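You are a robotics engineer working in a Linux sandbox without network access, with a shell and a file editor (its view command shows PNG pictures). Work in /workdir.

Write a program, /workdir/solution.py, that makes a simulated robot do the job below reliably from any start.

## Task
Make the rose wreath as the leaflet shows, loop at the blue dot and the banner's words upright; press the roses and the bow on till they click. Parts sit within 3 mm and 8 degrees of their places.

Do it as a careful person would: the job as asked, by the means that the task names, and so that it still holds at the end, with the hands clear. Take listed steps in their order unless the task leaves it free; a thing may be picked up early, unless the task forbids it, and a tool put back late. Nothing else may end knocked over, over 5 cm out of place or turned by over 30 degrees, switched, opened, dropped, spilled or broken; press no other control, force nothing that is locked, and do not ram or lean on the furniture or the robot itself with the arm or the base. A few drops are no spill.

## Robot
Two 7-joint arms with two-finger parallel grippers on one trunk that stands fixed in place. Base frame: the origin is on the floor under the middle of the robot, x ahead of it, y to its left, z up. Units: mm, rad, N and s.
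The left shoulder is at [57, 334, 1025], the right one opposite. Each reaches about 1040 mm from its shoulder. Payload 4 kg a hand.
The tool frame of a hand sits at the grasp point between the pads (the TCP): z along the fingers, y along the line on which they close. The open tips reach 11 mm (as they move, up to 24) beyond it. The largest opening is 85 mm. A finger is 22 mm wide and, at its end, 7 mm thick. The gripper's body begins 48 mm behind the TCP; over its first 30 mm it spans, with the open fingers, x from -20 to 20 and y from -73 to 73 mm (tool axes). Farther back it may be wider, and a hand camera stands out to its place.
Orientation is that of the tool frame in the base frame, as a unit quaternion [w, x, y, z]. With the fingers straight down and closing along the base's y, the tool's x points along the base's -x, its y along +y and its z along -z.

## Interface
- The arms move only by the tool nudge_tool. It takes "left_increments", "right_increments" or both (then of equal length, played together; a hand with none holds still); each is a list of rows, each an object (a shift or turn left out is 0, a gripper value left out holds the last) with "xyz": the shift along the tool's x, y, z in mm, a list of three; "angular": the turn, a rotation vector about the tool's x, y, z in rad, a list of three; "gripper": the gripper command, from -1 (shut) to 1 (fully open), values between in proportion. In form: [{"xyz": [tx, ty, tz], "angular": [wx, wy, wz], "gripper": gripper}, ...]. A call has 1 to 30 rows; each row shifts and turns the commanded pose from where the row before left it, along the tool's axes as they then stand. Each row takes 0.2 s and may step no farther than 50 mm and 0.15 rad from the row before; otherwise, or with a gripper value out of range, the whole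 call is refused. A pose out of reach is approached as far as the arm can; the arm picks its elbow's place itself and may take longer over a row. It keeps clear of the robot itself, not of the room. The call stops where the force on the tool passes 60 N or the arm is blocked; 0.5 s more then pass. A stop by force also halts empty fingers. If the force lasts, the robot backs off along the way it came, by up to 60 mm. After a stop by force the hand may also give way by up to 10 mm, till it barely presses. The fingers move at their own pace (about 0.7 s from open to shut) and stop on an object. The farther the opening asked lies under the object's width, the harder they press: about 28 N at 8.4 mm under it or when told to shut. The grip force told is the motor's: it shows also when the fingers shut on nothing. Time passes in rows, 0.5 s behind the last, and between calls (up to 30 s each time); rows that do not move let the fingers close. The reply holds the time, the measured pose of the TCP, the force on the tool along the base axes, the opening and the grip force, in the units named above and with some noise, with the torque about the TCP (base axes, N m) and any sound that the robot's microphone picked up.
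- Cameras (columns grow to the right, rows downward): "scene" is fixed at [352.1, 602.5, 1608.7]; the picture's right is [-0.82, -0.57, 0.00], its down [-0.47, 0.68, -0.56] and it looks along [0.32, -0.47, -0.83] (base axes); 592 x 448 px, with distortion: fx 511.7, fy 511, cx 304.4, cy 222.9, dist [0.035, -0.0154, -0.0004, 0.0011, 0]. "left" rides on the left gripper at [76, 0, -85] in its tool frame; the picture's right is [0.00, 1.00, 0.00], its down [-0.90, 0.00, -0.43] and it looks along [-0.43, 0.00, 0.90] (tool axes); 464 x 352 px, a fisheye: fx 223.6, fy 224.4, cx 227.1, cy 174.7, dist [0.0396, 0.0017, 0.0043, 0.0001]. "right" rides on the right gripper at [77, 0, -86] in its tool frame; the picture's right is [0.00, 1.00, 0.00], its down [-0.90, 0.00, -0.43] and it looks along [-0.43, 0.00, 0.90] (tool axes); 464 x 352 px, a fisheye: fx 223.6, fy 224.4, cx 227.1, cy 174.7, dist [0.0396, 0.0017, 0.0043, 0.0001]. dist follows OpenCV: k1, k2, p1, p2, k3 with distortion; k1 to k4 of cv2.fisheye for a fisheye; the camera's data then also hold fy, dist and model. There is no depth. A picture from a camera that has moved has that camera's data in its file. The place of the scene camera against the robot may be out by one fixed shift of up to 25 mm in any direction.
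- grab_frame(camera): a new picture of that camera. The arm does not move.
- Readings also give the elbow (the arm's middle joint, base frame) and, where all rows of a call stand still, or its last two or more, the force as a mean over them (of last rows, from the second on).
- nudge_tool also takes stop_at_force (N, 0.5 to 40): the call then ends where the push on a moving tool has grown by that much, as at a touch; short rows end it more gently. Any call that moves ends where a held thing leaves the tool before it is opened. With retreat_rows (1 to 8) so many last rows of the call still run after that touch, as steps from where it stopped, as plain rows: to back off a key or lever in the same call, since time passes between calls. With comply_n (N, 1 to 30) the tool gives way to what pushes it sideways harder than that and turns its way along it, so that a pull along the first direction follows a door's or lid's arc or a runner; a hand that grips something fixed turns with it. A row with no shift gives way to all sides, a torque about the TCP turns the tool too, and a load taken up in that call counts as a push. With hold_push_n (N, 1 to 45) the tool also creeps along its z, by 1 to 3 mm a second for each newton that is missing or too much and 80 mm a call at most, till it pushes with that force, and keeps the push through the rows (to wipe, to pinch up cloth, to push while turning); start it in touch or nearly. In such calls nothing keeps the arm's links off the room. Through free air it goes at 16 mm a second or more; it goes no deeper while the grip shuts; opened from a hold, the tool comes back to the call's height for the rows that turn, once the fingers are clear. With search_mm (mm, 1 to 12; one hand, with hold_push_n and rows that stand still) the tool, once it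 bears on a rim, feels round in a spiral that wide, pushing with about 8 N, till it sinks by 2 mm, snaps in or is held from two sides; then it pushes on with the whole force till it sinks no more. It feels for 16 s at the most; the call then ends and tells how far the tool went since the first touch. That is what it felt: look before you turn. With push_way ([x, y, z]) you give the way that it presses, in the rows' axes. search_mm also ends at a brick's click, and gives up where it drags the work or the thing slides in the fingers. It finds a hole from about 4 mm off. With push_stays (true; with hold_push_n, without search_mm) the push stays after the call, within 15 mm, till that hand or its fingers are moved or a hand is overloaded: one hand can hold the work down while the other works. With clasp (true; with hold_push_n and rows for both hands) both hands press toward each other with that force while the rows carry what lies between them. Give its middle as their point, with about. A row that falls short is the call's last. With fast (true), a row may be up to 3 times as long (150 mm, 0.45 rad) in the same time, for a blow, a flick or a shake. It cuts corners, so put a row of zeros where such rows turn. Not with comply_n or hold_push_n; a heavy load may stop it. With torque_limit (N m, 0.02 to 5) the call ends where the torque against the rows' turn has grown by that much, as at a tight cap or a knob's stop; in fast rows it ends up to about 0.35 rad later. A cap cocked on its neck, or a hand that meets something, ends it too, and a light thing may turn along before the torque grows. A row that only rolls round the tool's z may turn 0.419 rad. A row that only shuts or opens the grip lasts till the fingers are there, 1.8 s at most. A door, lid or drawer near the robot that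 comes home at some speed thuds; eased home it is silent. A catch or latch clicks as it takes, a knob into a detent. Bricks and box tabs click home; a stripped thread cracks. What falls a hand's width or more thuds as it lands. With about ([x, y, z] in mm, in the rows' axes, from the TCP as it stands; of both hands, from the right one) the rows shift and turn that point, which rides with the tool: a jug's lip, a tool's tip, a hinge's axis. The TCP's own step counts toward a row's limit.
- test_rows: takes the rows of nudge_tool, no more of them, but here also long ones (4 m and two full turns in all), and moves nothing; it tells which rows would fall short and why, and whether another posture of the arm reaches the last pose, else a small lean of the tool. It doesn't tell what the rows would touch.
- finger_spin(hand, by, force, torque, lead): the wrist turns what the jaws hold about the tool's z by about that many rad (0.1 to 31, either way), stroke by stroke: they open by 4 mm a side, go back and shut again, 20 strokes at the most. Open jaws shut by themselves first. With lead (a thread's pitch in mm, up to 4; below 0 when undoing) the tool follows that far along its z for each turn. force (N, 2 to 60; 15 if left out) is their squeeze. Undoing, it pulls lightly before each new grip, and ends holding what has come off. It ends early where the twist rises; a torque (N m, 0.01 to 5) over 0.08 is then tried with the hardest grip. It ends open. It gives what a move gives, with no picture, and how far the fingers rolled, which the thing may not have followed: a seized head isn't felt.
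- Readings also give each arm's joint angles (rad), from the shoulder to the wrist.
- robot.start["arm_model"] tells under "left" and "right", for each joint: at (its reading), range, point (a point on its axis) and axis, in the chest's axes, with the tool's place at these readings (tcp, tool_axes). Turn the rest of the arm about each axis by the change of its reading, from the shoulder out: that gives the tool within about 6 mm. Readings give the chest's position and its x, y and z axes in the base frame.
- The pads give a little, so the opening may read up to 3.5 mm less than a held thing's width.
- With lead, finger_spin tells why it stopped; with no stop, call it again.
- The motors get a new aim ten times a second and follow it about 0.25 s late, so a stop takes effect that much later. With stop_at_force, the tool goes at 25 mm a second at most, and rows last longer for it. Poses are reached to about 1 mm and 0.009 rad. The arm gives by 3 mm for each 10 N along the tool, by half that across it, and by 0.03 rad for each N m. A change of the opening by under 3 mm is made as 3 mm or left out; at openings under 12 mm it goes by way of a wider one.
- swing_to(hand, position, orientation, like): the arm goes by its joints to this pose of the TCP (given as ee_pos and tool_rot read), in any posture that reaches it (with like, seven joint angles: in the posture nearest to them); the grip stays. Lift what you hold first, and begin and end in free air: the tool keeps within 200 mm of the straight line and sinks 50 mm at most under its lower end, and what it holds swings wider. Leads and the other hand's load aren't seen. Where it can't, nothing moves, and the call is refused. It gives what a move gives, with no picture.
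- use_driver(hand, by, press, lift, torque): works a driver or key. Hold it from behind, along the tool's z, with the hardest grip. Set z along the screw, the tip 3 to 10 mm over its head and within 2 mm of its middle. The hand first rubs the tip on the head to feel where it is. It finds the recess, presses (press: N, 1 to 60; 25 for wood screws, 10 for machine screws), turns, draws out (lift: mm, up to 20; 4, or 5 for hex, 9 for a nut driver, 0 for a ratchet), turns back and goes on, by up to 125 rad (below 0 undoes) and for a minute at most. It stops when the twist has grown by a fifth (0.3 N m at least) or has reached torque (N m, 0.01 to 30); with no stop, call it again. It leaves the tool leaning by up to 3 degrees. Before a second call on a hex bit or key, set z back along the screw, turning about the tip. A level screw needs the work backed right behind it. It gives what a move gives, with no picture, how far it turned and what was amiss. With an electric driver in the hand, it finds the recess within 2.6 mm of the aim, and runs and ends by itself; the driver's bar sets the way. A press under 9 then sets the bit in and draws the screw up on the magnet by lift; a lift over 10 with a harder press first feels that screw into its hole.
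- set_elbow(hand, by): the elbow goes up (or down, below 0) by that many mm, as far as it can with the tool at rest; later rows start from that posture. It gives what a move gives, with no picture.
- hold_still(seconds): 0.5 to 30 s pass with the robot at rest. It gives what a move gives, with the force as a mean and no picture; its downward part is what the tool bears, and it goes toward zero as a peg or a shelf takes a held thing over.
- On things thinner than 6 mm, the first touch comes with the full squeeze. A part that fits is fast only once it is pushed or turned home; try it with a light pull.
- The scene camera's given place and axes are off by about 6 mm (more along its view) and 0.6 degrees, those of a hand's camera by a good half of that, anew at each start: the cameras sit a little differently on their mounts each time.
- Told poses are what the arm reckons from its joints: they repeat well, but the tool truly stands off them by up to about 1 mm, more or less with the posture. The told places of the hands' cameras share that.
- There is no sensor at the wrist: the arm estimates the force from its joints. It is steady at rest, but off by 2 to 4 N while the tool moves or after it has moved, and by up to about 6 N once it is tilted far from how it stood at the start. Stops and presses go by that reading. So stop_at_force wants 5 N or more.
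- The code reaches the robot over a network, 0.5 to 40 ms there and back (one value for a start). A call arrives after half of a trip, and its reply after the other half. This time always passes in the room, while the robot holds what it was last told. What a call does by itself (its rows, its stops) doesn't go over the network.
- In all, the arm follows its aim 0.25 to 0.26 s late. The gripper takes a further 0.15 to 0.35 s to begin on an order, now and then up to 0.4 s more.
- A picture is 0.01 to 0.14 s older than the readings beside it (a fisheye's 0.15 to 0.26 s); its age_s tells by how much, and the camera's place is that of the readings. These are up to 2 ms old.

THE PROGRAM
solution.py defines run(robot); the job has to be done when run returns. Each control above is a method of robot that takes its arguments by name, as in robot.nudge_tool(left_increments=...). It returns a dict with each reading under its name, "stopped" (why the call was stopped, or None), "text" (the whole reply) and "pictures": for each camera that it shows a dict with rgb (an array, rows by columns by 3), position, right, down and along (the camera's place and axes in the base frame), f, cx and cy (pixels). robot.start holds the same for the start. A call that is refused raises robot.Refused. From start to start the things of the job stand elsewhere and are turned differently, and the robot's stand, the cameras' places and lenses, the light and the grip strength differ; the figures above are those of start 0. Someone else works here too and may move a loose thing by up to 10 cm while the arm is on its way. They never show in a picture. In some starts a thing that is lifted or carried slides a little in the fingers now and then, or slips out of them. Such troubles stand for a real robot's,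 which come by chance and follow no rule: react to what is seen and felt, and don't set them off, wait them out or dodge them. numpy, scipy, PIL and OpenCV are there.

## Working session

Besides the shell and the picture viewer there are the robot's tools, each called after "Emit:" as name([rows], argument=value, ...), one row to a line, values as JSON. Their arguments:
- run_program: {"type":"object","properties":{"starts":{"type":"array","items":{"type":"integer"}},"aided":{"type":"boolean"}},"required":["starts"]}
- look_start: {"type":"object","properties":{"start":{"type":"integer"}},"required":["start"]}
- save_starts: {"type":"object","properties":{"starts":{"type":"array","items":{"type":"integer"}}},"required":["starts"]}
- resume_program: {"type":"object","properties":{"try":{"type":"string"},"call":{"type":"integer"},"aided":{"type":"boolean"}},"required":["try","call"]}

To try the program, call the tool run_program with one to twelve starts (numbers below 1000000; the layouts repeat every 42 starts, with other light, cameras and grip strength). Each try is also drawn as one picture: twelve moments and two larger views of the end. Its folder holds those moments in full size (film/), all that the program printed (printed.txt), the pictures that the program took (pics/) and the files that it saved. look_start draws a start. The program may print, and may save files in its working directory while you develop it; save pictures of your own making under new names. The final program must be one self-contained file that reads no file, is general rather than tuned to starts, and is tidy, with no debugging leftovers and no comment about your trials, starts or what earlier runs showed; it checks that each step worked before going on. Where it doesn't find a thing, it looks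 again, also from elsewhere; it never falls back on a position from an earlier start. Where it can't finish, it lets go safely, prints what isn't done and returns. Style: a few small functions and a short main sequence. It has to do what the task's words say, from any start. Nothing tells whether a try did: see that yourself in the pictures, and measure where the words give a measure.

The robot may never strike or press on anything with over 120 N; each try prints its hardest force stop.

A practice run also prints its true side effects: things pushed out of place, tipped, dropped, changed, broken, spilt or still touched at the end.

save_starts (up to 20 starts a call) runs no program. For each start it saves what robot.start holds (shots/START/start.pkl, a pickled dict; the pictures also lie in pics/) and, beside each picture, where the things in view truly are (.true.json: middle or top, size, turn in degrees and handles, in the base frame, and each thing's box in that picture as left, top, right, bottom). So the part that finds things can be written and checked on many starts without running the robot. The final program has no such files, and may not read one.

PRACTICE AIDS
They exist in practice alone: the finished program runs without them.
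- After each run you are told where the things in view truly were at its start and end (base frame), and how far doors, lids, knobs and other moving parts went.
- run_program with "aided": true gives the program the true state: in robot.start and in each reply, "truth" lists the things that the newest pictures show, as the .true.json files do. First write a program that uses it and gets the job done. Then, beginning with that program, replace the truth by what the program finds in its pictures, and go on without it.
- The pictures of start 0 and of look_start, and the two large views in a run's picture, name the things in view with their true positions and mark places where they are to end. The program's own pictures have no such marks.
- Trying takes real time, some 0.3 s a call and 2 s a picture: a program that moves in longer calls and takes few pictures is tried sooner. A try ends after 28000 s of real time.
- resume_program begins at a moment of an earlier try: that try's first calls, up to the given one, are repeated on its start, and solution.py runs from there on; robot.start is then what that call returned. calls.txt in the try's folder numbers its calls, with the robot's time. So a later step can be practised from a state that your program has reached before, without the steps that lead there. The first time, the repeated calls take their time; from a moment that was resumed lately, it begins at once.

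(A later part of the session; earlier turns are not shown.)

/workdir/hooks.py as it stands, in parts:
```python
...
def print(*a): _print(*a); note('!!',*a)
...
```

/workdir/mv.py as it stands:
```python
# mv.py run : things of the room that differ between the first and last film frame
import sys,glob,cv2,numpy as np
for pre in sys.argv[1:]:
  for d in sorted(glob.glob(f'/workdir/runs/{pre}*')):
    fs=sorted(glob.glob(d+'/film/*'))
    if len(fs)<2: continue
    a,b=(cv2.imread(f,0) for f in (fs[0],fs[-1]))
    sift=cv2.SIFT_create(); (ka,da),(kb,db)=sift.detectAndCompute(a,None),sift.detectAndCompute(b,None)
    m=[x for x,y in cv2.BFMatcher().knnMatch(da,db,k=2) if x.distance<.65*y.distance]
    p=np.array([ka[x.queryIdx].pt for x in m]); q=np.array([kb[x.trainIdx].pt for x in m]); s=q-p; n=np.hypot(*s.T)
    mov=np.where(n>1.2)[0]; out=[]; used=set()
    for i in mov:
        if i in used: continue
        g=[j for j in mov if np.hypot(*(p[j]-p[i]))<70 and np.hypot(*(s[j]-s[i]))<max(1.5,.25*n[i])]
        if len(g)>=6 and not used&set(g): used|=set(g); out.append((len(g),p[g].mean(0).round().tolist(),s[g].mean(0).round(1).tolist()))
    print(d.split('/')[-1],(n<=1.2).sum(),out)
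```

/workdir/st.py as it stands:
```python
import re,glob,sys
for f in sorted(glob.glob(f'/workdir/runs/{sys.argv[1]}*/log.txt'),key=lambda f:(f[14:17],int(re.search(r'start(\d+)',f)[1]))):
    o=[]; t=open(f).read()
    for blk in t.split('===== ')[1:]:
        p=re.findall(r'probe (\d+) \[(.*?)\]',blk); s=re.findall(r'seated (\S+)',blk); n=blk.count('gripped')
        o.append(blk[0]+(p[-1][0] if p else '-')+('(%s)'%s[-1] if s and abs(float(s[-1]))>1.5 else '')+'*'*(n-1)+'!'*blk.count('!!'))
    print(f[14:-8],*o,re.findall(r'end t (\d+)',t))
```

```bash
cd /workdir; sed -n 1,380p p/7_job.py
```

```text
# ---------------------------------------------------------------- the job

class Bench:
    """The two arms and what is known of the hoop."""

    def __init__(self, robot):
        self.skyline = Skyline()
        self.arms = self.left, self.right = Arm(robot, 'left', self.skyline), Arm(robot, 'right', self.skyline)
        self.hoop, self.active, self.home, self.overview, self.drawn_to = None, None, None, [], 0
        self.done, self.clutter, self.bumps, self.beneath = [], [], [], []
        self.dice = np.random.default_rng(0)

    def use(self, arm):
        if self.active not in (None, arm):
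            self.active.park()
        self.active = arm
        return arm

    def centre(self):
        return np.r_[self.hoop[:2], HOOP_TOP]

    def tip(self, peg):
        return carry(hoop_pose(self.hoop), PEG_CIRCLE * unit(40. * peg) + PEG_TOP * UP)

    def known(self):
        """The parts on the wreath, and any that lies under the part being fetched, with their poses."""
        return [(kind, place_of(self.hoop, kind, peg)) for kind, peg in self.done] + self.beneath

    def without_done(self, view):
        view.ignore('blue', self.tip(0) + lathe((DOT, HOOP_TOP - PEG_TOP)))
        for kind, pose in self.known():
            view.disregard(kind, pose)
        return view

    def blooms(self):
        """The tops of the roses that are on the wreath."""
        return [carry(place_of(self.hoop, kind, peg), kind.top * UP) for kind, peg in self.done if kind.top]

    def loose_blooms(self, but_at):
        """The tops of the roses and the bow that are still waiting."""
        return [carry(lead, kind.top * UP) for kind, lead in self.waiting() if kind.top and apart(lead[:3, 3], but_at) > 30]

    def waiting(self):
        """The parts that are still to be put on, with the poses at which they were sighted."""
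        to_come = [kind for kind, _ in STEPS[len(self.done) + 1:]]
        return [(kind, lead) for arm in self.arms for kind, leads in arm.leads.items()
                for lead in [lead for lead in leads if lead[2, 3] > TABLE][:to_come.count(kind)]]

    def obstacles(self, near):
        """Points on the known things round a place."""
        points = [self.centre() + radius * unit(np.arange(0, 360, 5.)) for radius in np.linspace(HOOP_IN, HOOP_OUT, 5)]
        points += [self.tip(peg) + lathe((3, 0), (3, -9))[::3] for peg in range(9) if apart(self.tip(peg), near) > 5]
        points += [carry(pose, kind.points) for kind, pose in self.known()]
        points += [carry(lead, kind.points) for kind, lead in self.waiting() if apart(lead[:3, 3], near) > 35]
        points = np.concatenate(points + self.clutter + self.bumps)
        return points[apart(points, near) < 90]


def find_hoop(bench):
    """Finds the hoop from high up with both cameras."""
    for x, y in ((520, 300), (560, 220), (480, 260)):
        for arm in bench.arms:
            arm.swing(x, y)
        bench.overview = [arm.look() for arm in bench.arms]
        bench.hoop, score = spot_hoop(bench.overview)
        if score > .18:
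            bench.home = bench.centre()
            for arm, view in zip(bench.arms, bench.overview):
                arm.gains = rough_balance(view)
                bench.skyline.carve(view.correct(arm.error, arm.gains))
                arm.park()
            return
    raise Trouble('the hoop is not to be seen')


def calibrate(bench, arm):
    """Learns the camera's mount and colour cast from pictures of the bare hoop."""
    bench.use(arm)
    stations = (40, 250, 0), (40, 175, .3), (130, 175, -.3), (130, 240, .3), (220, 240, -.3), (220, 175, .3), (265, 175, -.2)
    for least in (150, 120, 50):
        toward = heading_of(bench.centre() - SHOULDER[arm.side])
        views = [arm.look_at(bench.centre(), distance, toward + arm.sign * roll, aside) for roll, distance, aside in stations]
        views = list(filter(None, views))
        x, agreeing = fit_hoop(views, spot_hoop(views[:1])[0], (12, 6, 3, 1.5), calibrate=True)
        if agreeing > least * len(stations):
            bench.hoop, arm.error, arm.gains = x[:3], x[3:], white_balance(views, x)
            return
        relocate_hoop(bench, arm)
    raise Trouble(f'the {arm.side} camera does not show the hoop well')


def relocate_hoop(bench, arm):
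    """Looks for the hoop afresh, from well above."""
    for distance, back in ((290, 0), (260, 50), (320, 100), (230, -50)):
        view = arm.look_at(bench.centre() - [back, 0, 0], distance)
        if view:
            hoop, agreeing = max((fit_hoop([view], guess, (9, 4, 2, 1.5)) for guess in (bench.hoop, spot_hoop([view])[0])), key=lambda found: found[1])
            if agreeing > 60:
                bench.hoop = hoop
                return view
    raise Trouble('the hoop is not to be seen')


def track_hoop(bench, view):
    """Takes the hoop's place from its edges; tells whether it was found."""
    hoop, agreeing = fit_hoop([view], bench.hoop, (4, 2, 1.5))
    if agreeing >= 25:
        bench.hoop = hoop
    return agreeing >= 25


def free_peg(bench, view, kind, peg):
    """The tip of a peg, if it shows free to take that part."""
    base = 0 if kind.top or peg in (2, 7) else 7.5 if peg else DOT
    return spot_peg(view, bench.tip(peg), kind.seat - 1.5 * bool(kind.top), base)


def track_peg(bench, view, kind, peg):
    """Turns and shifts the hoop's pose so that it agrees with a peg as seen; tells whether that peg shows free."""
    tip = free_peg(bench, view, kind, peg)
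    if tip is not None:
        bench.hoop[2] += .6 * wrapped(heading_of(tip - bench.centre()) - bench.hoop[2] - 40 * peg)
        bench.hoop[:2] += (tip - bench.tip(peg))[:2]
    return tip is not None


def room_to_pull(bench, views):
    """How far the hoop should come toward the robot for both hands to reach all of its pegs, and can over bare table."""
    wanted = bench.hoop[0] - min(620, 60 + np.sqrt(680 ** 2 - (abs(bench.hoop[1]) + 330) ** 2))
    rim = np.r_[bench.hoop[:2], TABLE] + (HOOP_OUT - 2) * unit(np.arange(130, 231, 5.))
    for pull in np.arange(25, wanted, 5):
        if np.max([view.sample(view.mask('table') * view.open, rim - [pull + 5, 0, 0]) for view in views], 0).mean() < .8:
            return pull
    return wanted


def draw_hoop_near(bench):
    """Takes a hoop that lies too far off by its band and slides it toward the robot."""
    for _ in range(3):
        if bench.hoop[0] < bench.drawn_to + 25 or room_to_pull(bench, bench.overview) < 10:
            break
        arm = bench.use(bench.left if bench.hoop[1] > -30 else bench.right)
        pull = room_to_pull(bench, bench.overview + [relocate_hoop(bench, arm)])
        note('pull', pull)
        between_pegs = 180 + wrapped(bench.hoop[2] + 20 - 180, 40)
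        at = np.r_[bench.hoop[:2], TABLE + 3.5 + tip_reach(45)] + PEG_CIRCLE * unit(between_pegs)
        tool = tool_pose(at, between_pegs - 180 + 90 * arm.sign)
        arm.grip(70)
        arm.travel(raised(tool, 60))
        if pull > 0 and arm.feel(tool, 8):
            arm.grip(38)
            if arm.holding() and abs(arm.read('opening') - 43) < 3:
                arm.feel(frame([-pull, 0, 0]) @ tool, 15)
                bench.hoop[0] += arm.pose[0, 3] - at[0]
                bench.drawn_to = bench.hoop[0]
            arm.grip(70)
        arm.go(raised(arm.pose, 60), step=10)
        relocate_hoop(bench, arm)


def outline_of_board(views, about):
    """The corners of the board on which the parts are laid out."""
    grid = level_grid(about - 230, about + 230, BOARD, 2.)
    labels, _ = ndimage.label(opened(overlay(views, 'board', grid), disc(7)) > .5)
    board = labels == 1 + np.bincount(labels[apart(grid, about) < 130], minlength=2)[1:].argmax()
    return cv2.boxPoints(cv2.minAreaRect(np.float32(grid[board][:, :2])))


def search(bench, arm, kind):
    """Yields places where a loose part may lie: the likeliest of the last survey first, then those of new ones."""
    arm.leads.get(kind, [])[[step for step, _ in STEPS[len(bench.done):]].count(kind) + 1:] = []
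    side = bench.home + [10, 300 * arm.sign, 0]
    for spots in ([], [(-80, -70), (80, -70), (80, 90), (-80, 90)], [(0, -300), (-130, -180), (-130, 0), (0, 170), (130, 0), (100, -200)]):
        if spots:
            arm.grip(85)
            bench.beneath.clear()
            views = [arm.look_at(side + [x, y * arm.sign, 0], 250) for x, y in spots]
            arm.survey = [bench.without_done(view) for view in views if view]
            arm.leads = {}
            arm.board = outline_of_board(arm.survey, side)
        if not arm.survey:
            continue
        if not arm.leads:
            for other in (ROSES + [BOW] if arm is bench.right else [BANNER, LOOP, LEAF]):
                arm.leads[other] = [pose for pose in sightings(other, arm.survey, side - [0, 100 * arm.sign, 0], 420) if is_loose(bench, other, pose)]
        while arm.leads[kind]:
            yield arm.leads[kind].pop(0)


def is_loose(bench, kind, pose):
    """Whether a pose is one for a part still to be put on: not among tall things, and not where a finished step is."""
    at = carry(pose, kind.contact)
    taken = [place_of(bench.hoop, done, peg)[:3, 3] for done, peg in bench.done if done.colours == kind.colours]
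    return at[0] > 340 and bench.skyline.at(at) < 880 and all(apart(at, place) > 22 for place in taken)


class Hold:
    """A family of grips on a part: poses of the tool in its frame, how badly each grips, and how badly it suits the peg."""

    def __init__(self, gap, squeeze, options):
        self.gap, self.squeeze = gap, squeeze
        self.grips, self.loose, self.unsuited = map(np.array, zip(*options))


@cache
def holds_of(kind):
    """The usual way to hold a part, and other ways for one that has fallen."""
    def grip(spot, heading, tilt, lean=0, aside=0, depth=kind.depth, opening=kind.squeeze[-1] + 2):
        return spot @ tool_pose([0, 0, 0], heading, tilt, lean) @ frame([aside, 0, depth - tip_reach(opening)])

    tilts = range(-180, 180, 5) if kind in ROSES else range(-100, 101, 5)
    leans = np.arange(-4, 4.1) * kind.give[1] if kind.give[1] else [0]
    usual = [(grip(frame(kind.contact), heading, tilt, lean), (lean / (kind.give[1] or 1)) ** 2, (tilt / kind.give[0]) ** 2)
             for heading, tilt, lean in product({*kind.headings, 180}, tilts, leans)]
    holds = [Hold(kind.gap, kind.squeeze, usual)]
    if kind is BOW:
        ends = frame(15.8 * UP) @ turn('z', 90)
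        all_round = product((0, 180), range(-180, 180, 10), range(-20, 21, 10))
        holds.append(Hold(74, [63.5, 54], [(grip(ends, *angles, opening=59), 2 + (angles[2] / 5) ** 2, np.inf) for angles in all_round]))
        stalk = frame(1.5 * UP) @ turn('x', 180)
        from_below = product(range(0, 360, 45), range(-30, 31, 5))
        holds.append(Hold(kind.gap, [15, 9], [(grip(stalk, *angles), 8, np.inf) for angles in from_below]))
    if kind in (LEAF, LOOP):
        narrow = [(pose, loose + 1, unsuited) for pose, loose, unsuited in usual]
        for over, heading, side, tilt, lean in product((0, 180), (0, 180), (-1, 1), range(20, 46, 5), leans):
            corner = frame(kind.middle * UP) @ turn('x', over) @ turn('z', heading) @ frame([-3 * side, 0, 1 - kind.middle[2]])
            narrow.append((grip(corner, 0, side * tilt, lean, -11 * side, 0), 1 + (lean / kind.give[1]) ** 2, (tilt / kind.give[0]) ** 2))
        holds.append(Hold(23, [0], narrow))
    return holds


def squeezed(kind, held):
    """How parts at these poses in the tool frame come to sit between the pads: in their middle, the bow also square to them."""
    held, across = held.copy(), held[:, :3, 1]
    contact = carry(held, kind.contact[None])[:, 0]
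    contact[:, 1] = 0
    if kind is BOW:
        squaring = np.cross(across, [0, 1, 0]) * np.trunc(1.2 * across[:, 1:2])
        held[:, :3, :3] = Rotation.from_rotvec(squaring).as_matrix() @ held[:, :3, :3]
    held[:, :3, 3] = contact - held[:, :3, :3] @ kind.contact
    return held


def releases(kind, held):
    """Orientations in which the tool can come down to the table, and the cost of each in setting held parts upright."""
    tools = np.array([tool_pose([0, 0, 0], 0, tilt, lean) for tilt in range(-70, 31, 4) for lean in range(-28, 29, 4)])
    left_over = np.degrees(np.arccos(np.clip(held[..., :3, 2] @ tools[:, 2, :3].T, -1, 1)))
    topples = ramp(left_over, 8, 20) * (kind in ROSES)
    return tools, left_over / 4 + 4 * topples + (180 - slant_of(tools)) ** 2 / 1000


def lowest_tip(tools, opening):
    return carry(tools, hand_points(opening)[:4])[..., 2].min(-1)


def tools_for(bench, arm, kind, goal, held):
    """The poses of the tool that bring a part to its goal, for each way it may be turned there and each way it is held; their costs.

    Where the arm is too short, the part leans by a few degrees toward the shoulder.
    """
    tools = np.array([goal @ turn('z', heading) for heading in kind.headings])[:, None] @ np.linalg.inv(held)
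    wrist, about = arm.wrist(tools).reshape(-1, 3) + 38 * UP, frame(goal[:3, 3])
    short = np.clip((np.linalg.norm(wrist, axis=1) - 712) / 5.5, 0, 5)
    leans = np.tile(np.eye(4), (len(short), 1, 1))
    leans[:, :3, :3] = Rotation.from_rotvec(short[:, None] * unit(heading_of(wrist) - 90), degrees=True).as_matrix()
    tools = about @ leans.reshape(tools.shape) @ np.linalg.inv(about) @ tools
    return tools, arm.strain(tools, kind.gap, bench.blooms(), goal[:3, 3]) + short.reshape(tools.shape[:2])


def least_cost(bench, arm, kind, goal):
    """What it costs to bring a part to its goal even when it is held at its best."""
    hold = holds_of(kind)[0]
    costs = hold.loose + hold.unsuited
    best = np.argsort(costs)[:100]
    return (tools_for(bench, arm, kind, goal, np.linalg.inv(hold.grips[best]))[1] + costs[best]).min()


def weigh_grips(bench, arm, kind, hold, part, goal):
    """The likelier poses of the tool for one hold on a part, their costs, and how much of these is owed to things in the way."""
    tools = part @ hold.grips
    contact = carry(part, kind.contact)
    level = HOOP_TOP + 3 if apart(contact, bench.centre()) < 135 else BOARD
    floor = max(TABLE + .8, min(contact[2] - 2.5, level + 1.2))
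    if kind is BOW and slant_of(part) < 35 and hold.gap == kind.gap:
        floor = contact[2] - kind.depth - .3  # over its tails
    elif kind is BOW:
        floor = min(floor, carry(part, kind.points)[:, 2].min() + 1.5)
    lift = np.maximum(0, floor - np.minimum(lowest_tip(tools, hold.squeeze[-1]), lowest_tip(tools, hold.gap)))
    tools[:, :3, 3] -= tools[:, :3, 2] * lift[:, None]
    held = squeezed(kind, np.linalg.inv(tools) @ part)
    costs = hold.loose + (2 * lift / kind.depth) ** 2 + 40 * np.maximum(0, lift / kind.depth - .7)
    costs += arm.strain(tools, hold.gap, bench.blooms() + bench.loose_blooms(contact), contact)
    costs += abs(arm.roll(tools) - arm.roll(arm.pose)) / 150 + 1e3 * (slant_of(tools) < 105)
    costs += releases(kind, held)[1].min(1) if goal is None else hold.unsuited
    best = np.argsort(costs)[:300]
    hindrance = 3 * clash(tools[best], hold.gap, bench.obstacles(contact))
    return tools[best], costs[best] + hindrance + (0 if goal is None else tools_for(bench, arm, kind, goal, held[best])[1].min(0)), hindrance


def choose_grip(bench, arm, kind, part, goal, noise):
    """How to take a part so that it can be brought to its goal, or without one stood up: the cost, the hindrance, the tool's pose and the hold."""
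    options = [(cost, hindrance, tool, hold) for hold in holds_of(kind)
               for tool, cost, hindrance in zip(*weigh_grips(bench, arm, kind, hold, part, goal))]
    return min(options, key=lambda option: option[0] + noise * bench.dice.random())


def free_spots(bench, arm):
    """Yields the emptiest places of the board, each with a cost for being cramped or far off."""
    side = bench.home + [0, 300 * arm.sign, 0]
    grid = level_grid(side - 200, side + 200, BOARD, 2.)
    room = 2 * ndimage.distance_transform_edt(overlay(arm.survey + arm.close_up, 'board', grid) > .7)
    costs = np.maximum(0, 45 - room) ** 2 / 25 + np.maximum(0, apart(grid, SHOULDER[arm.side]) - 560) / 20
    for _ in range(10):
        best = np.unravel_index(costs.argmin(), costs.shape)
        yield grid[best], costs[best]
        costs[apart(grid, grid[best]) < 25] = np.inf


def inside_board(arm, at):
    """How far inside the board's edge a place lies; below 0 outside."""
    return cv2.pointPolygonTest(arm.board, tuple(map(float, at[:2])), True)


def rested(arm, kind, pose):
    """A nearly level pose made level, and put on the table or the board if it is about there."""
    if kind is LEAF and slant_of(pose) > 174:
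        over = frame(7.4 * UP) @ turn('x', 180)
        return rested(arm, kind, pose @ over) @ over
    if slant_of(pose) > (15 if kind in ROSES else 6):
        return pose
    at = carry(pose, kind.contact) - kind.contact
    on_board = at[2] > 752.3 if kind in (LOOP, LEAF) else inside_board(arm, at) + np.clip(2 * (at[2] - 753), -5, 5) > -6.5
    floor = BOARD if on_board else TABLE
    return frame([*at[:2], floor if at[2] < floor + (9 if kind in ROSES else 3.5) else at[2]]) @ turn('z', heading_of(pose[:3, 0]))


def recognise(bench, arm, kind, lead, wary):
    """Looks for a part near a lead, from more sides if it may not stand upright. Gives the views, its pose and the misfit."""
    views = [bench.without_done(view) for view in [arm.look_at(carry(lead, kind.contact), 185)] if view]
    near = [pose for pose in sightings(kind, views, lead[:3, 3], 130, 2.) if is_loose(bench, kind, pose)] if views else []
    if views and lead[2, 3] > HOOP_TOP - 1 and Patch(views[0], kind, lead).misfit(lead) < .3:
        near.append(lead)
    if not near:
        return views, lead, np.inf
    guesses = [min(near, key=lambda pose: apart(pose[:3, 3], lead[:3, 3]))]
    if kind is WHITE:
        guesses.append(min(tipped_roses(views, guesses[0][:3, 3]), key=Patch(views[0], kind, guesses[0], 50).misfit))
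    part, misfit = min((fit(kind, views, guess, (8, 8, 6, kind.rolls, 6, 20), (4, 3, 3, 2, 2)) for guess in guesses), key=lambda found: found[1])
    note('first', part, misfit)
    fallen = slant_of(part) > 8 or kind in (LOOP, LEAF) and part[2, 3] < BOARD + 3.5
    if misfit < (1.3 if wary or kind is BOW else .75) and (wary or fallen or misfit > .11) and kind is not BANNER:
        heading = arm.heading(arm.pose)
        more = [arm.look_at(carry(part, kind.middle), 165, heading + by, aside, -.35) for by, aside in ((90, .35), (180, 0), (270, -.35))]
        views += [bench.without_done(view) for view in more if view]
        part, misfit = identify(kind, views, part)
        if kind is LEAF and misfit > .2:
            (upper, lower), both = untangle(kind, views, part)
            note('untangle', upper, lower, both, misfit)
            if both < min(.25, .6 * misfit):
                bench.beneath.append((kind, lower))
                views, part, misfit = [view.disregard(kind, lower) for view in views], upper, both
        if kind is LEAF:
            part = by_its_vein(views, part)
    if kind is BANNER and part[1, 0] > 0:
        part = part @ turn('z', 180)
    return views, part, misfit


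def is_on_edge(kind, part):
    return kind in (LOOP, LEAF) and abs(part[2, 1]) > .3


def is_hemmed_in(bench, kind, part, hindrance):
    """Whether a fallen part is better slid clear before it is gripped; on the wreath that is a last resort."""
    fallen = slant_of(part) > 35 if kind.top else kind is not BANNER and carry(part, kind.contact)[2] < BOARD + 9.3
    on_wreath = HOOP_IN < apart(carry(part, kind.middle), bench.centre()) < HOOP_OUT
    return hindrance > 30 if on_wreath else fallen and (is_on_edge(kind, part) or hindrance > (12 if kind in ROSES else 4))


def examine(bench, arm, kind, lead, peg, attempt):
```

```bash
cd /workdir; sed -n '381,$p' p/7_job.py; cat p/9_main.py
```

```text
    """Looks at a part, at last from over its grip.

    Gives its pose, the tool's pose, the hold (None if it has to be dragged clear) and whether it can go straight to its peg.
    """
    arm.grip(kind.gap)
    bench.beneath.clear()
    views, part, misfit = recognise(bench, arm, kind, lead, attempt > 0)
    bench.clutter, arm.close_up = [clutter_round(kind, views, part)] if len(views) > 1 else [], views
    goal, hover, noise = place_of(bench.hoop, kind, peg), None, attempt / 2
    bearable = max(12, least_cost(bench, arm, kind, goal) + 5) + 4 * attempt
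    for _ in range(4):
        if misfit > min(.3 + .03 * attempt, .45) * (1 if kind is not WHITE else .85 if slant_of(part) > 50 else .6):
            note('poor', part, misfit)
            return None
        cost, hindrance, tool, hold = choose_grip(bench, arm, kind, rested(arm, kind, part), goal, noise)
        direct = kind is BANNER or cost < bearable and slant_of(part) < (15 if kind in ROSES else 40)
        if not direct:
            cost, hindrance, tool, hold = choose_grip(bench, arm, kind, rested(arm, kind, part), None, noise)
            cost -= 25 * (kind is BOW and slant_of(part) > 150)  # wherever it lies, it takes two turns to right it
        note('plan', kind.name, part, misfit, direct, cost, bearable, hindrance, hold.gap, arm.angles(tool))
        if is_hemmed_in(bench, kind, part, np.inf if cost > 70 else hindrance + max(0, cost - 50)) and (attempt % 5 < 4 or cost > 70):
            return part, tool, None, False
        if cost > 70:
            return None
        if hover is not None and np.linalg.norm((tool @ frame(-32 * UP) - hover)[:3, 3]) < 12 and angle_between(tool, hover) < 20:
            return part, tool, hold, direct
        hover = tool @ frame(-32 * UP)
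        arm.travel(hover, max(hover[2, 3] + 20, 850))
        views.append(bench.without_done(arm.look()))
        part, misfit = fit(kind, views, part, (5, 5, 8, kind.rolls, 6, 10))
        level = rested(arm, kind, part)
        if level is not part:
            part, misfit = fit(kind, views, level, (5, 5, .1 if level[2, 3] in (TABLE, BOARD) else 3, .2, .2, 10), (1.5, .7, .7))
        noise = 0
    return None


def finger_tips_on(bench, arm, spots, steepest=30):
    """The easiest pose in which the shut finger tips touch one of some spots from above; the first spot is preferred."""
    heading = arm.heading(arm.pose)
    tools = np.array([tool_pose(spot, heading + by, tilt) @ frame([-min(tilt, 8), 0, -tip_reach(0)])
                      for spot in spots for by in range(-180, 180, 15) for tilt in range(0, steepest + 1, 5)])
    costs = arm.strain(tools, 0, own=spots[0]) + abs(arm.roll(tools) - arm.roll(arm.pose)) / 60
    costs += 3 * clash(tools, 0, bench.obstacles(spots[0])) + np.repeat(apart(spots, spots[0]) / 3, len(tools) / len(spots))
    return tools[costs.argmin()]


def way_out(bench, arm, kind, part):
    """The shift that takes a part past the things round it to where there is most room for the fingers."""
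    points, contact = carry(part, kind.points), carry(part, kind.contact)
    filled = KDTree(np.concatenate([(points[span, None, :2] + points[span, :2]).reshape(-1, 2) / 2 for span, _ in kind.spans]))
    things = bench.obstacles(contact)

    def worth(way):
        rubbing = sum(max(0, 3 - filled.query((things - share * way)[:, :2])[0].min(initial=3)) for share in (.25, .5, .75, 1))
        over_edge = max(0, min(contact[0], arm.board[:, 0].min() + 15) - (contact + way)[0])
        room = apart(things, contact + way).min(initial=min(26 + kind.gap / 4, 8 + abs(inside_board(arm, contact + way))))
        toppling = (.3 * abs(way @ part[:3, 2]) - .1 * way @ part[:3, 2]) * is_on_edge(kind, part)
        remote = max(0, apart(contact + way, SHOULDER[arm.side]) - 700) / 6 + 30 * (bench.skyline.at(points + way).max() > 830)
        return room + toppling - 3 * rubbing - over_edge - remote - apart(way, 0) / 10

    return max((length * unit(heading) for length in (14, 28, 44) for heading in range(0, 360, 15)), key=worth)


def drag_clear(bench, arm, kind, part):
    """Slides a part out from among other things, under the shut finger tips."""
    bench.bumps.clear()
    points, middle, way = carry(part, kind.points), carry(part, kind.middle), way_out(bench, arm, kind, part)
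    top = np.r_[middle[:2], points[apart(points, middle) < 14, 2].max()]
    tool = finger_tips_on(bench, arm, np.r_[[top], top + 8 * unit(np.arange(0, 360, 60.))], 10 if apart(top, SHOULDER[arm.side]) < 690 else 30)
    note('drag', way, tool)
    arm.grip(0)
    arm.travel(raised(tool, 10))
    arm.feel(raised(tool, -1), 6, 2)
    arm.play([{}] * 3 + arm.rows(frame(way + 5 * unit(heading_of(way))) @ arm.pose, 3), hold_push_n=6)
    note('dragged', arm.measured(), arm.read('force'))
    arm.play(arm.rows(raised(arm.pose, 35), 10))
    arm.pose = arm.measured()
    arm.leads[kind][0] = frame(way) @ part


def take(bench, arm, kind, part, tool, hold):
    """Grips a part and lifts it."""
    arm.gap = max(hold.gap, kind.gap)
    if hold.gap != kind.gap:
        arm.grip(hold.gap)
    arm.settle(tool @ frame(-25 * UP))
    if not arm.feel(tool, 8) and np.linalg.norm((arm.pose - tool)[:3, 3]) > 3:
        bench.bumps.append(carry(arm.measured(), box((0,), (-hold.gap / 2 - 4, hold.gap / 2 + 4), (tip_reach(hold.gap),))))
        raise Trouble(f'the fingers met something beside the {kind.name}')
    arm.pinch(hold.squeeze[0], hold.squeeze[-1])
    if kind in (LOOP, LEAF) and abs(arm.read('opening') - COLLAR) > 2.5:
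        arm.grip(hold.gap)
        raise Trouble(f'the fingers did not close on the collar of the {kind.name}')
    arm.held, arm.taken_from = squeezed(kind, np.linalg.inv(arm.measured()) @ part[None])[0], part
    arm.at_grip = arm.look() if kind in ROSES else None
    note('gripped', arm.read('opening'), arm.read('grasp_force'))
    arm.go(raised(arm.pose, 28), step=6)
    if not arm.holding():
        raise Trouble(f'the {kind.name} is not in the fingers')


def look_in_hand(bench, arm, kind):
    """Takes a picture and checks in it how the part sits in the fingers."""
    view = bench.without_done(arm.look())
    if not arm.holding():
        raise Trouble(f'the {kind.name} has left the fingers')
    if kind in ROSES:
        moved, likeness = drift(arm.at_grip, view, view.pixels(carry(view.tool @ arm.held, 30 * UP)))
        note('drift', moved, likeness)
        if moved > 3.5 or likeness < .2:
            raise Trouble(f'the {kind.name} has slid in the fingers')
    else:
        seen, misfit = fit(kind, [view], view.tool @ arm.held, (3, .8, 1, 8, 6, 3) if kind is BOW else (2, 1.2, 1, 1.5, 3, 2))
        note('in hand', np.linalg.inv(view.tool @ arm.held) @ seen, misfit)
        if misfit > .45:
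            raise Trouble(f'the {kind.name} has slid in the fingers')
        arm.held = np.linalg.inv(view.tool) @ seen
    view.disregard(kind, view.tool @ arm.held)
    return view


def vantage(bench, arm, kind, tool, peg):
    """A pose beside the tool's from which the camera looks down on the peg, past the held part, which stays over the table."""
    def slopes(points):
        return points[..., :2] / points[..., 2:]

    poses = np.array([frame(shift) @ tool for shift in box(range(-90, 91, 10), range(-90, 91, 10), (0, 35, 70))])
    ray = bench.tip(peg) - carry(poses, CAMERA_AT[None])[:, 0]
    seen, hidden = slopes(ray @ tool[:3, :3]), slopes(np.r_[carry(arm.held, kind.points), hand_points(kind.gap)[:8]] - CAMERA_AT)
    blocked = (apart(seen[:, None], hidden).min(1) < .16) | (seen[:, 0] < -.5) | (seen[:, 0] > .15)
    costs = arm.strain(poses, kind.gap) + 2 * arm.intrusion(poses, kind.gap) + (8 * apart(ray, 0) / ray[:, 2]) ** 2 + 100 * blocked
    costs += np.maximum(0, min(bench.tip(peg)[0], arm.board[:, 0].min() + 15) - (poses @ arm.held)[:, 0, 3])
    return poses[(costs + apart(poses[:, :3, 3], tool[:3, 3]) / 20 + (poses[:, 2, 3] - tool[2, 3]) / 4).argmin()]


def line_up(bench, arm, kind, peg):
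    """Brings the part over its peg; gives the tool's pose with the part just on the peg's tip."""
    def over_tip():
        tools, costs = tools_for(bench, arm, kind, raised(place_of(bench.hoop, kind, peg), PEG_TOP - kind.seat), arm.held[None])
        return tools[(costs + abs(arm.roll(tools) - arm.roll(arm.pose)) / 150).argmin(), 0]

    for count in range(4):
        tool = over_tip()
        high = raised(tool, 38 if kind.top else 18)
        arm.travel(high if kind is BANNER else vantage(bench, arm, kind, high, peg), high[2, 3])
        view = look_in_hand(bench, arm, kind)
        found = track_hoop(bench, view) or count
        if found and kind is not BANNER:
            found = track_peg(bench, view, kind, peg) or (count and not kind.top)
        if not found:
            relocate_hoop(bench, arm)
        elif apart(over_tip()[:3, 3], tool[:3, 3]) < 8:
            tool = over_tip()
            arm.travel(raised(tool, 8), high[2, 3])
            return tool
    raise Trouble(f'the {kind.name} could not be lined up with its peg')


def thread(arm, kind, tool):
    """Lowers the part onto its peg, trying round about where it lands on the tip."""
    hops = [np.zeros(3)] + [r * unit(a) for r, step in ((1.5, 60), (2.9, 30)) for a in range(0, 360, step)]
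    for count, hop in enumerate(hops):
        arm.settle(frame(hop + 3 * UP) @ tool)
        over = arm.pose
        arm.play(arm.rows(raised(over, -6.5), 1.2) + [{}, {}])
        lag = arm.read('ee_pos')[2] - arm.pose[2, 3]
        note('probe', count, hop @ tool[:3, :3], lag, arm.read('force'), arm.read('grasp_force'))
        if not arm.holding():
            raise Trouble(f'the {kind.name} has left the fingers')
        if lag < 1.3:
            down = raised(over, kind.seat - PEG_TOP - 3 + (1.5 if kind.top else .3))
            floor = TABLE + 1.5 if kind is BANNER else kind.seat + .7
            down = raised(down, max(0, floor - lowest_tip(down, kind.squeeze[-1])))
            arm.feel(down, 7, 2.5)
            note('seated', arm.read('ee_pos')[2] - down[2, 3], arm.read('force'))
            if arm.read('ee_pos')[2] - down[2, 3] < (3 if kind.top else 6):
                return
        arm.play(arm.rows(over, 4))
    raise Trouble(f'the {kind.name} does not go onto its peg')


def straighten(bench, arm, kind, peg):
    """Makes sure that the held part is round its peg, and turns it to where it has to point."""
    look_in_hand(bench, arm, kind)
    goal, part = place_of(bench.hoop, kind, peg), arm.measured() @ arm.held
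    note('on peg', np.linalg.inv(goal) @ part)
    if apart(part[:3, 3], goal[:3, 3]) > 5 or slant_of(part) > 18:
        raise Trouble(f'the {kind.name} is not on its peg')
    twist = wrapped(heading_of(goal[:3, 0]) - heading_of(part[:3, 0]), kind.period)
    if kind in (LOOP, LEAF, BOW) and abs(twist) > 2:
        arm.play(arm.rows(frame(part[:3, 3]) @ turn('z', twist) @ frame(-part[:3, 3]) @ arm.pose))


def clings(arm, kind):
    """Whether a part has gone along with one of the opening fingers."""
    view = arm.look()
    seen, misfit = fit(kind, [view], view.tool @ arm.held, (3, 8, 2, 4, 4, 15))
    note('clings', np.linalg.inv(view.tool) @ seen, misfit)
    return misfit < .3 and abs(carry(np.linalg.inv(view.tool) @ seen, kind.contact)[1]) > 5


def let_go(arm, kind, back=12):
    """Opens the fingers and draws back; a leaf that is caught on a finger is rocked loose first."""
    arm.grip(arm.gap)
    pose, tips = arm.pose, frame(tip_reach(kind.gap) * UP)
    for rock in (-20, 20, -28, 28):
        if kind is LEAF and slant_of(pose @ arm.held) < 18 and clings(arm, kind):
            arm.play(arm.rows(raised(pose @ tips @ turn('y', rock) @ np.linalg.inv(tips), 1)) + arm.rows(pose) + [{}])
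        else:
            break
    arm.go(arm.pose @ frame(-back * UP), raised(arm.pose @ frame(-back * UP), 25), step=8)


def standing_up(bench, arm, kind):
    """The pose of the tool that puts the held part on a free place of the board, as nearly upright as the hand has room for."""
    options, (tools, costs) = [], releases(kind, arm.held)
    for tool, cost in zip(tools[costs < costs.min() + 5], costs[costs < costs.min() + 5]):
        tool = frame(-carry(tool @ arm.held, kind.middle)) @ tool
        hand = carry(tool, hand_points(arm.gap))[:, 2]
        lowest = min(carry(tool @ arm.held, kind.points)[:, 2].min(), hand[:8].min() - 1, hand[8:].min() - 20)
        options += [(turn('z', heading) @ raised(tool, -lowest), cost) for heading in range(0, 360, 15)]
    tools, costs = map(np.array, zip(*options))
    goal = place_of(bench.hoop, *STEPS[len(bench.done)])
    askew = abs(wrapped(heading_of((tools @ arm.held)[:, :3, 0]) - heading_of(goal[:3, 0]), kind.period)) * (kind not in ROSES)
    costs += askew / 30 - (slant_of(tools) - 180) ** 2 / 125
    tall = [top + 12 * UP for top in bench.blooms() + bench.loose_blooms(arm.taken_from[:3, 3])]

    def best_at(spot, cramped):
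        there = frame(spot) @ tools
        total = costs + cramped + 3 * arm.strain(there, arm.gap, tall) + arm.strain(there @ frame(-60 * UP), arm.gap)
        total += abs(arm.roll(there) - arm.roll(arm.pose)) / 150
        return total.min(), there[total.argmin()]

    return min((best_at(*spot) for spot in free_spots(bench, arm)), key=lambda option: option[0])[1]


def set_down(bench, arm, kind):
    """Stands the held part on the board; the long banner goes back to where it was."""
    tool = arm.taken_from @ np.linalg.inv(arm.held) if kind is BANNER else standing_up(bench, arm, kind)
    part = tool @ arm.held
    note('set down', part, arm.angles(tool))
    arm.travel(raised(tool, 12), tool[2, 3] + 62)
    arm.feel(raised(tool, -1.5), 8, 1.5)
    arm.leads[kind].insert(0, frame([*part[:2, 3], BOARD]))
    let_go(arm, kind, 12 if slant_of(part) < 20 else 60)


def back_off(bench, arm, kind):
    """Goes up with open fingers, or else puts down what is still in them."""
    if not arm.holding():
        arm.grip(max(arm.gap, arm.read('opening')))
    arm.play(arm.rows(raised(arm.pose, 25), 8))
    if arm.holding():
        set_down(bench, arm, kind)


def press(bench, arm, kind, peg):
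    """Presses the part down with the shut finger tips till it clicks, or is felt to be home."""
    arm.grip(0)
    tool = finger_tips_on(bench, arm, carry(place_of(bench.hoop, kind, peg), kind.top * UP[None]))
    arm.travel(raised(tool, 12), tool[2, 3] + 12)
    for depth in range(7, 38, 3):
        if arm.clicked or arm.read('force')[2] > 32:
            break
        arm.play(arm.rows(raised(tool, -depth), 2.5) + [{}])
        note('press', depth, arm.read('ee_pos')[2] - tool[2, 3], arm.read('force'), arm.clicked)
    home = arm.clicked or (arm.read('force')[2] > 28 and -4 < arm.read('ee_pos')[2] - tool[2, 3] < 0)
    arm.play(arm.rows(raised(tool, 15), 6))
    if not home:
        raise Trouble(f'the {kind.name} did not click')


def sits_right(bench, arm, view, kind, peg):
    """Checks in a picture that the part sits on its peg as the leaflet shows; one that is only turned becomes the next lead."""
    goal = place_of(bench.hoop, kind, peg)
    seen, misfit = fit(kind, [view], raised(goal, 1.5 * bool(kind.top)), (4, 4, .1, 1, 1, 10))
    off = np.linalg.inv(goal) @ seen
    note('check', off, misfit)
    if kind.top and (misfit > .2 or apart(off[:3, 3], 0) > 2.5) and free_peg(bench, view, kind, peg) is not None:
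        return False
    if kind in ROSES:
        return misfit < .6 and apart(off[:3, 3], 0) < 7
    there, turned = misfit < .45 and apart(off[:3, 3], 0) < 5, abs(heading_of(off[:3, 0])) > 3.5
    if there and turned:
        arm.leads[kind].insert(0, seen)
    return there and not turned


def is_on(bench, arm, kind, peg):
    """Looks afresh whether the part has got onto its peg."""
    arm.grip(85)
    relocate_hoop(bench, arm)
    view = arm.look_at(bench.tip(peg), 165)
    if view is None:
        return False
    bench.without_done(view)
    track_hoop(bench, view)
    return sits_right(bench, arm, view, kind, peg)


def fetch(bench, arm, kind, peg, attempt):
    """Finds a part and takes it up so that it can go on its peg; one that lies awkwardly is stood on the board first."""
    for count in range(6):
        found = next(filter(None, (examine(bench, arm, kind, lead, peg, attempt + count) for lead in search(bench, arm, kind))), None)
        if found is None:
            raise Trouble(f'no loose {kind.name} is to be seen')
        part, tool, hold, direct = found
        arm.leads[kind].insert(0, part)
        if hold is None:
            drag_clear(bench, arm, kind, part)
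            continue
        take(bench, arm, kind, part, tool, hold)
        arm.leads[kind].pop(0)
        if direct:
            return
        set_down(bench, arm, kind)
    raise Trouble(f'the {kind.name} could not be taken the right way round')


def place(bench, arm, kind, peg):
    """Puts the held part on its peg and lets it go."""
    thread(arm, kind, line_up(bench, arm, kind, peg))
    if not arm.clicked:
        straighten(bench, arm, kind, peg)
    if kind is BOW:  # a finger that rested on one of its tails would turn it while opening
        arm.play(arm.rows(raised(arm.pose, 3)) + [{}])
    let_go(arm, kind)
    if not sits_right(bench, arm, bench.without_done(arm.look()), kind, peg) and not arm.clicked:
        raise Trouble(f'the {kind.name} does not sit right')


def put_on(bench, kind, peg):
    """Does one step of the leaflet, trying again where something goes wrong."""
    arm = bench.right if kind.top else bench.left
    arm.clicked = False
    for attempt in range(8):
        try:
            if attempt:
                back_off(bench, arm, kind)
            draw_hoop_near(bench)
            bench.use(arm)
            if not (attempt and is_on(bench, arm, kind, peg)):
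                fetch(bench, arm, kind, peg, attempt)
                place(bench, arm, kind, peg)
            if kind.top:
                press(bench, arm, kind, peg)
            bench.done.append((kind, peg))
            bench.clutter, bench.bumps = [], []
            return
        except Trouble as trouble:
            print(f'Peg {peg}: {trouble}.')
            if not arm.holding():
                arm.leads.get(kind, []).insert(0, frame([*arm.pose[:2, 3], TABLE]))
    with suppress(Trouble):
        back_off(bench, arm, kind)
    raise Trouble(f'the {kind.name} for peg {peg} could not be put on')


def run(robot):
    bench = Bench(robot)
    try:
        find_hoop(bench)
        draw_hoop_near(bench)
        for arm in (bench.right, bench.left):
            calibrate(bench, arm)
        for kind, peg in STEPS:
            put_on(bench, kind, peg)
    except (Trouble, robot.Refused) as trouble:
        print(f'Stopped: {trouble}.')
        print('Not done:', ', '.join(f'{kind.name} on peg {peg}' for kind, peg in STEPS[len(bench.done):]))
    for arm in bench.arms:
        with suppress(Trouble, robot.Refused):
            arm.park()
```

```bash
cd /workdir; cp -r p p_075; cat p/*.py | awk 'length>120' | wc -l; cat p/*.py | awk 'length>130' | wc -l; cat p/*.py | awk 'length>140' | wc -l; python -m black --version; python -m yapf --version; python -m autopep8 --version; python --version; cat ed.py; cat rs.sh; cat lg.sh; grep -h "in hand" runs/07[1-5]*/log.txt | awk '{x=substr($4,2); y=$5; split($6,a,"|"); z=a[1]; d=sqrt(x*x+y*y+z*z); if (d>2.5 || $NF>0.2) print}' | head -40
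```

```text
91
33
8
Python 3.13.15
def sub(f,*pairs):
    s=open(f).read()
    for a,b in zip(pairs[::2],pairs[1::2]):
        assert s.count(a)==1,(f,a,s.count(a)); s=s.replace(a,b)
    open(f,'w').write(s)
def between(f,a,b,new):
    s=open(f).read(); i=s.index(a); j=s.index(b,i) if b else len(s); open(f,'w').write(s[:i]+new+s[j:])
B,V,K,F,H,A,J,M=['/workdir/p/'+n+'.py' for n in '1_base 2_view 3_kinds 4_fit 5_hoop 6_arm 7_job 9_main'.split()]
python st.py $1; python mv.py $1 | grep -v "\[\]$"; grep -B1 "final" runs/$1*/log.txt | grep check | sed 's/.*check//' | tr '\n' ';'; echo; for f in runs/$1*/log.txt; do grep rss $f | tail -1 | cut -d' ' -f3; done | tr '\n' ' '
# lg.sh run 'step pattern' [nlines] : log of one step
grep -v " view \|hoop \[" /workdir/runs/$1/log.txt | sed -n "/===== $2/,\$p" | awk 'NR>1 && /=====/{exit} {print}' | cut -c1-${4:-150} | head -${3:-30}
c87 in hand <-0.4 -0.3 -0.2|-0.0 -0.9 -0.0> 0.33
c669 in hand <3.2 0.5 1.2|-0.4 -3.9 3.5> 0.05
c90 in hand <-0.3 -0.1 -0.1|0.1 -0.2 -0.0> 0.29
c98 in hand <-1.1 -2.6 -0.1|-5.6 -0.5 -0.4> 0.07
c137 in hand <-0.1 0.6 -0.1|0.9 0.0 0.2> 0.27
c664 in hand <-1.9 1.7 0.8|-0.3 4.6 7.2> 0.05
c927 in hand <-5.4 0.2 0.6|-0.5 0.4 0.2> 0.05
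c103 in hand <-0.1 0.3 -0.1|0.3 -0.3 -0.1> 0.31
c622 in hand <-1.6 2.0 0.9|-0.5 2.9 7.9> 0.05
c638 in hand <-2.9 1.4 0.0|0.7 -5.7 4.4> 0.04
c123 in hand <-0.3 0.0 -0.1|-0.0 0.0 0.1> 0.32
c838 in hand <-4.1 -0.7 0.3|0.1 -0.6 -1.8> 0.04
c673 in hand <-5.3 -0.0 0.4|0.5 0.8 1.3> 0.04
c699 in hand <-0.3 -3.3 0.7|-0.1 -1.3 -9.8> 0.06
c672 in hand <-5.4 -0.6 0.4|0.4 1.1 -1.5> 0.04
c267 in hand <9.6 -0.1 0.6|-1.7 4.6 -0.2> 0.31
c269 in hand <5.6 -0.6 0.7|0.5 4.8 0.1> 0.16
c271 in hand <6.9 0.0 1.5|3.1 -5.1 0.0> 0.20
c276 in hand <2.8 0.3 1.1|1.1 -7.4 0.2> 0.19
c693 in hand <-3.1 -0.4 0.3|-0.7 1.9 -0.7> 0.04
c825 in hand <-6.4 0.4 0.4|-0.6 -3.3 0.1> 0.04
c694 in hand <-3.7 -0.6 0.7|0.1 -2.0 -1.3> 0.04
c664 in hand <-3.7 -0.6 0.6|0.5 -1.0 -1.5> 0.04
c85 in hand <-0.5 -0.2 -0.3|-0.1 -0.6 -0.0> 0.33
c717 in hand <7.0 -0.5 1.0|-0.1 -2.5 -1.2> 0.04
python3.13: No module named black
python3.13: No module named yapf
python3.13: No module named autopep8
```

```bash
cd /workdir; grep -v " view \|hoop \[" runs/075_start341/log.txt | awk '{n=substr($1,2)+0} n>=255 && n<=330' | cut -c1-160; for r in runs/0[67]*; do [ -f $r/log.txt ] && awk -v r=$r '/=====/{k=$3} /in hand/{x=substr($4,2); y=$5; split($6,a,"|"); z=a[1]; d=sqrt(x*x+y*y+z*z); if ((k=="leaf"||k=="loop") && (d>3 || $NF>0.2)) print r,k,$0}' $r/log.txt; done | head -50
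```

```text
c257 first <483.6 295.7 763.1|90.0 0.9 -0.3> 0.06
c257 plan leaf pair <483.6 295.7 763.1|90.0 0.9 -0.3> 0.06 True 1.14 12 0.00 30 [90.0 -10.0 -0.0]
c259 plan leaf pair <483.1 296.0 762.2|89.9 0.0 0.0> 0.07 True 0.91 12 0.00 30 [89.9 -10.0 0.0]
c264 gripped 16.00 28.10
c267 in hand <9.6 -0.1 0.6|-1.7 4.6 -0.2> 0.31
c267 peg [0.0 -0.5 0.0] 0.51 [-0.7 -1.0 15.6]
c269 in hand <5.6 -0.6 0.7|0.5 4.8 0.1> 0.16
c269 peg [0.0 0.0 0.0] 0.50 [1.3 0.2 15.5]
c271 in hand <6.9 0.0 1.5|3.1 -5.1 0.0> 0.20
c271 peg [-0.5 0.2 0.0] 0.40 [-6.1 5.9 15.7]
c274 probe 0 [0.0 0.0 0.0] 0.47 [0.3 -2.8 -1.3] 22.60
c275 seated 0.25 [-0.6 -1.4 -2.9]
c276 in hand <2.8 0.3 1.1|1.1 -7.4 0.2> 0.19
c276 on peg <2.6 0.1 7.0|1.3 -12.0 -2.1>
c278 clings <-18.0 5.4 22.4|-179.7 7.4 -173.3> 0.63
c280 check <-13.4 6.6 -0.0|12.3 0.1 -0.1> 0.36
c280 !! Peg 8: the leaf pair does not sit right.
c287 check <-13.2 6.4 0.0|11.3 -0.1 0.0> 0.44
c290 first <593.8 -132.5 764.0|4.5 2.2 -0.3> 0.04
c296 tries (0.09, 0) (0.091, 0) (0.092, 0) (0.093, 1) (0.094, 1) (0.095, 2) (0.096, 2) (0.096, 3)
c296 vein [11.4 13.4 11.4 10.3 9.7 9.1 11.9 10.0] 0.26
c296 plan leaf pair <597.4 -133.1 758.2|-175.4 0.2 -0.1> 0.09 False 13.97 16 6.25 23 [3.7 -0.4 -35.1]
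c298 plan leaf pair <597.8 -133.2 756.1|-175.1 0.0 0.0> 0.17 False 14.63 16 7.04 23 [3.9 -0.2 -35.1]
c304 gripped 15.10 29.00
c305 set down <581.7 152.9 756.7|-165.2 -5.0 0.6> [13.9 3.7 -30.0]
c309 clings <7.9 0.5 29.4|-13.4 32.8 170.0> 0.19
c313 first <581.9 151.7 759.6|29.8 2.7 0.2> 0.05
c319 tries (0.049, 0) (0.049, 1) (0.051, 1) (0.051, 4) (0.053, 5) (0.067, 175) (0.067, 176) (0.068, 175)
c319 vein [12.5 10.9 7.6 8.1 11.4 7.6 10.4 13.0] 0.61
c319 plan leaf pair <583.9 152.1 754.3|-149.7 -0.5 -0.4> 0.05 True 8.28 20 3.39 23 [210.3 10.1 -17.3]
c321 plan leaf pair <584.4 152.1 756.0|-149.7 0.0 0.0> 0.08 True 6.96 20 2.30 23 [210.3 10.1 -17.3]
c327 gripped 16.00 29.10
c328    event stopped in row 6 (left hand): the held thing left the tool; the commanded pose is now the measured one None 
c328 !! Peg 8: the left arm was stopped: stopped in row 6 (left hand): the held thing left the tool; the commanded pose is now the measured one.
runs/062_start263 loop c86 in hand <-0.5 0.1 -0.1|0.2 -0.0 0.0> 0.29
runs/065_start263 loop c84 in hand <-0.2 -0.2 -0.1|-0.0 -0.4 0.1> 0.28
runs/066_start305 loop c85 in hand <-0.4 -0.3 -0.2|-0.1 -0.6 0.1> 0.33
runs/070_start305 loop c103 in hand <-0.5 -0.4 -0.3|-0.1 -0.6 0.1> 0.33
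runs/070_start311 loop c85 in hand <-0.2 -0.4 -0.1|0.2 -0.9 0.1> 0.27
runs/071_start305 loop c87 in hand <-0.4 -0.3 -0.2|-0.0 -0.9 -0.0> 0.33
runs/071_start316 loop c90 in hand <-0.3 -0.1 -0.1|0.1 -0.2 -0.0> 0.29
runs/071_start319 loop c137 in hand <-0.1 0.6 -0.1|0.9 0.0 0.2> 0.27
runs/073_start319 loop c103 in hand <-0.1 0.3 -0.1|0.3 -0.3 -0.1> 0.31
runs/074_start334 loop c123 in hand <-0.3 0.0 -0.1|-0.0 0.0 0.1> 0.32
runs/075_start341 leaf c267 in hand <9.6 -0.1 0.6|-1.7 4.6 -0.2> 0.31
runs/075_start341 leaf c269 in hand <5.6 -0.6 0.7|0.5 4.8 0.1> 0.16
runs/075_start341 leaf c271 in hand <6.9 0.0 1.5|3.1 -5.1 0.0> 0.20
runs/075_start341 leaf c276 in hand <2.8 0.3 1.1|1.1 -7.4 0.2> 0.19
runs/075_start347 loop c85 in hand <-0.5 -0.2 -0.3|-0.1 -0.6 -0.0> 0.33
```

```bash
cd /workdir; ls shots | sort -n | tr '\n' ' '; echo; ls shots/0 shots/0/* | head -20; ls runs/075_start341 runs/075_start341/film; python - <<'E'
import json,glob
j=json.load(open(glob.glob('shots/1/**/*scene*.true.json',recursive=True)[0]))
print(json.dumps(j)[:2500])
E
```

```text
0 1 2 3 4 5 6 7 8 9 10 11 12 13 14 15 16 17 18 19 20 21 22 23 24 25 26 27 28 29 30 31 32 33 34 35 36 37 38 39 40 41 42 43 44 45 54 
shots/0/start.pkl

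shots/0:
pics
start.pkl

shots/0/pics:
000_left.json
000_left.png
000_left.true.json
000_right.json
000_right.png
000_right.true.json
000_scene.json
000_scene.png
000_scene.true.json
runs/075_start341:
calls.txt
film
film.png
log.txt
pics
printed.txt
rec.pkl
solution.py
views.bin

runs/075_start341/film:
00_0s.png
01_40s.png
02_79s.png
03_119s.png
04_170s.png
05_238s.png
06_331s.png
07_462s.png
08_634s.png
09_741s.png
10_867s.png
11_982s.png
{"time_s": 0.0, "things": [{"name": "wreath hoop", "centre": [534.0, -44.0, 765.0], "size": [232.0, 228.0, 31.0], "yaw": -81.0, "tilt": 0, "foot_top_z": [750.0, 781.0], "box": [234, 143, 348, 252]}, {"name": "greeting banner", "centre": [635.0, 255.0, 769.0], "size": [205.0, 28.0, 3.0], "yaw": -90.0, "tilt": 0, "foot_top_z": [768.0, 771.0], "box": [139, 133, 202, 148]}, {"name": "hanging loop", "centre": [541.0, 166.0, 769.0], "size": [26.0, 54.0, 11.0], "yaw": 180.0, "tilt": 0, "foot_top_z": [764.0, 775.0], "box": [174, 178, 202, 191]}, {"name": "leaf pair", "centre": [425.0, 347.0, 768.0], "size": [80.0, 23.0, 8.0], "yaw": -90.0, "tilt": 0, "foot_top_z": [764.0, 772.0], "box": [68, 226, 108, 239]}, {"name": "leaf pair", "centre": [425.0, 255.0, 768.0], "size": [80.0, 23.0, 8.0], "yaw": -90.0, "tilt": 0, "foot_top_z": [764.0, 772.0], "box": [114, 229, 155, 242]}, {"name": "leaf pair", "centre": [425.0, 163.0, 768.0], "size": [80.0, 23.0, 8.0], "yaw": -90.0, "tilt": 0, "foot_top_z": [764.0, 772.0], "box": [161, 232, 202, 244]}, {"name": "leaf pair", "centre": [483.0, 347.0, 768.0], "size": [80.0, 23.0, 8.0], "yaw": -90.0, "tilt": 0, "foot_top_z": [764.0, 772.0], "box": [73, 198, 113, 210]}, {"name": "leaf pair", "centre": [483.0, 255.0, 768.0], "size": [80.0, 23.0, 8.0], "yaw": -90.0, "tilt": 0, "foot_top_z": [764.0, 772.0], "box": [119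, 201, 160, 213]}, {"name": "leaf pair", "centre": [483.0, 163.0, 768.0], "size": [80.0, 23.0, 8.0], "yaw": -90.0, "tilt": 0, "foot_top_z": [764.0, 772.0], "box": [165, 204, 206, 216]}, {"name": "leaf pair", "centre": [541.0, 347.0, 768.0], "size": [80.0, 23.0, 8.0], "yaw": -90.0, "tilt": 0, "foot_top_z": [764.0, 772.0], "box": [79, 171, 118, 182]}, {"name": "leaf pair", "centre": [541.0, 255.0, 768.0], "size": [80.0, 23.0, 8.0], "yaw": -90.0, "tilt": 0, "foot_top_z": [764.0, 772.0], "box": [124, 174, 164, 186]}, {"name": "wreath rose", "centre": [541.0, -321.0, 774.0], "size": [44.0, 44.0, 36.0], "yaw": 150.0, "tilt": 0, "foot_top_z": [756.0, 791.0], "box": [420, 187, 443, 209]}, {"name": "wreath rose", "centre": [377.0, -233.0, 765.0], "size": [44.0, 44.0, 36.0], "yaw": -80.0, "tilt": 60, "foot_top_z": [730.0, 801.0], "box": [370, 268, 394, 289]}, {"name": "wreath rose", "centre": [640.0, -372.0, 774.0], "size": [44.0, 44.0, 36.0], "yaw": 114.0, "tilt": 0, "foot_top_z": [756.0, 791.0], "box": [462, 147, 467, 163]}, {"name": "wreath rose", "centre": [391.0, -501.0, 765.0], "size": [44.0, 44.0, 36.0], "yaw": 138.0, "tilt": 5
```

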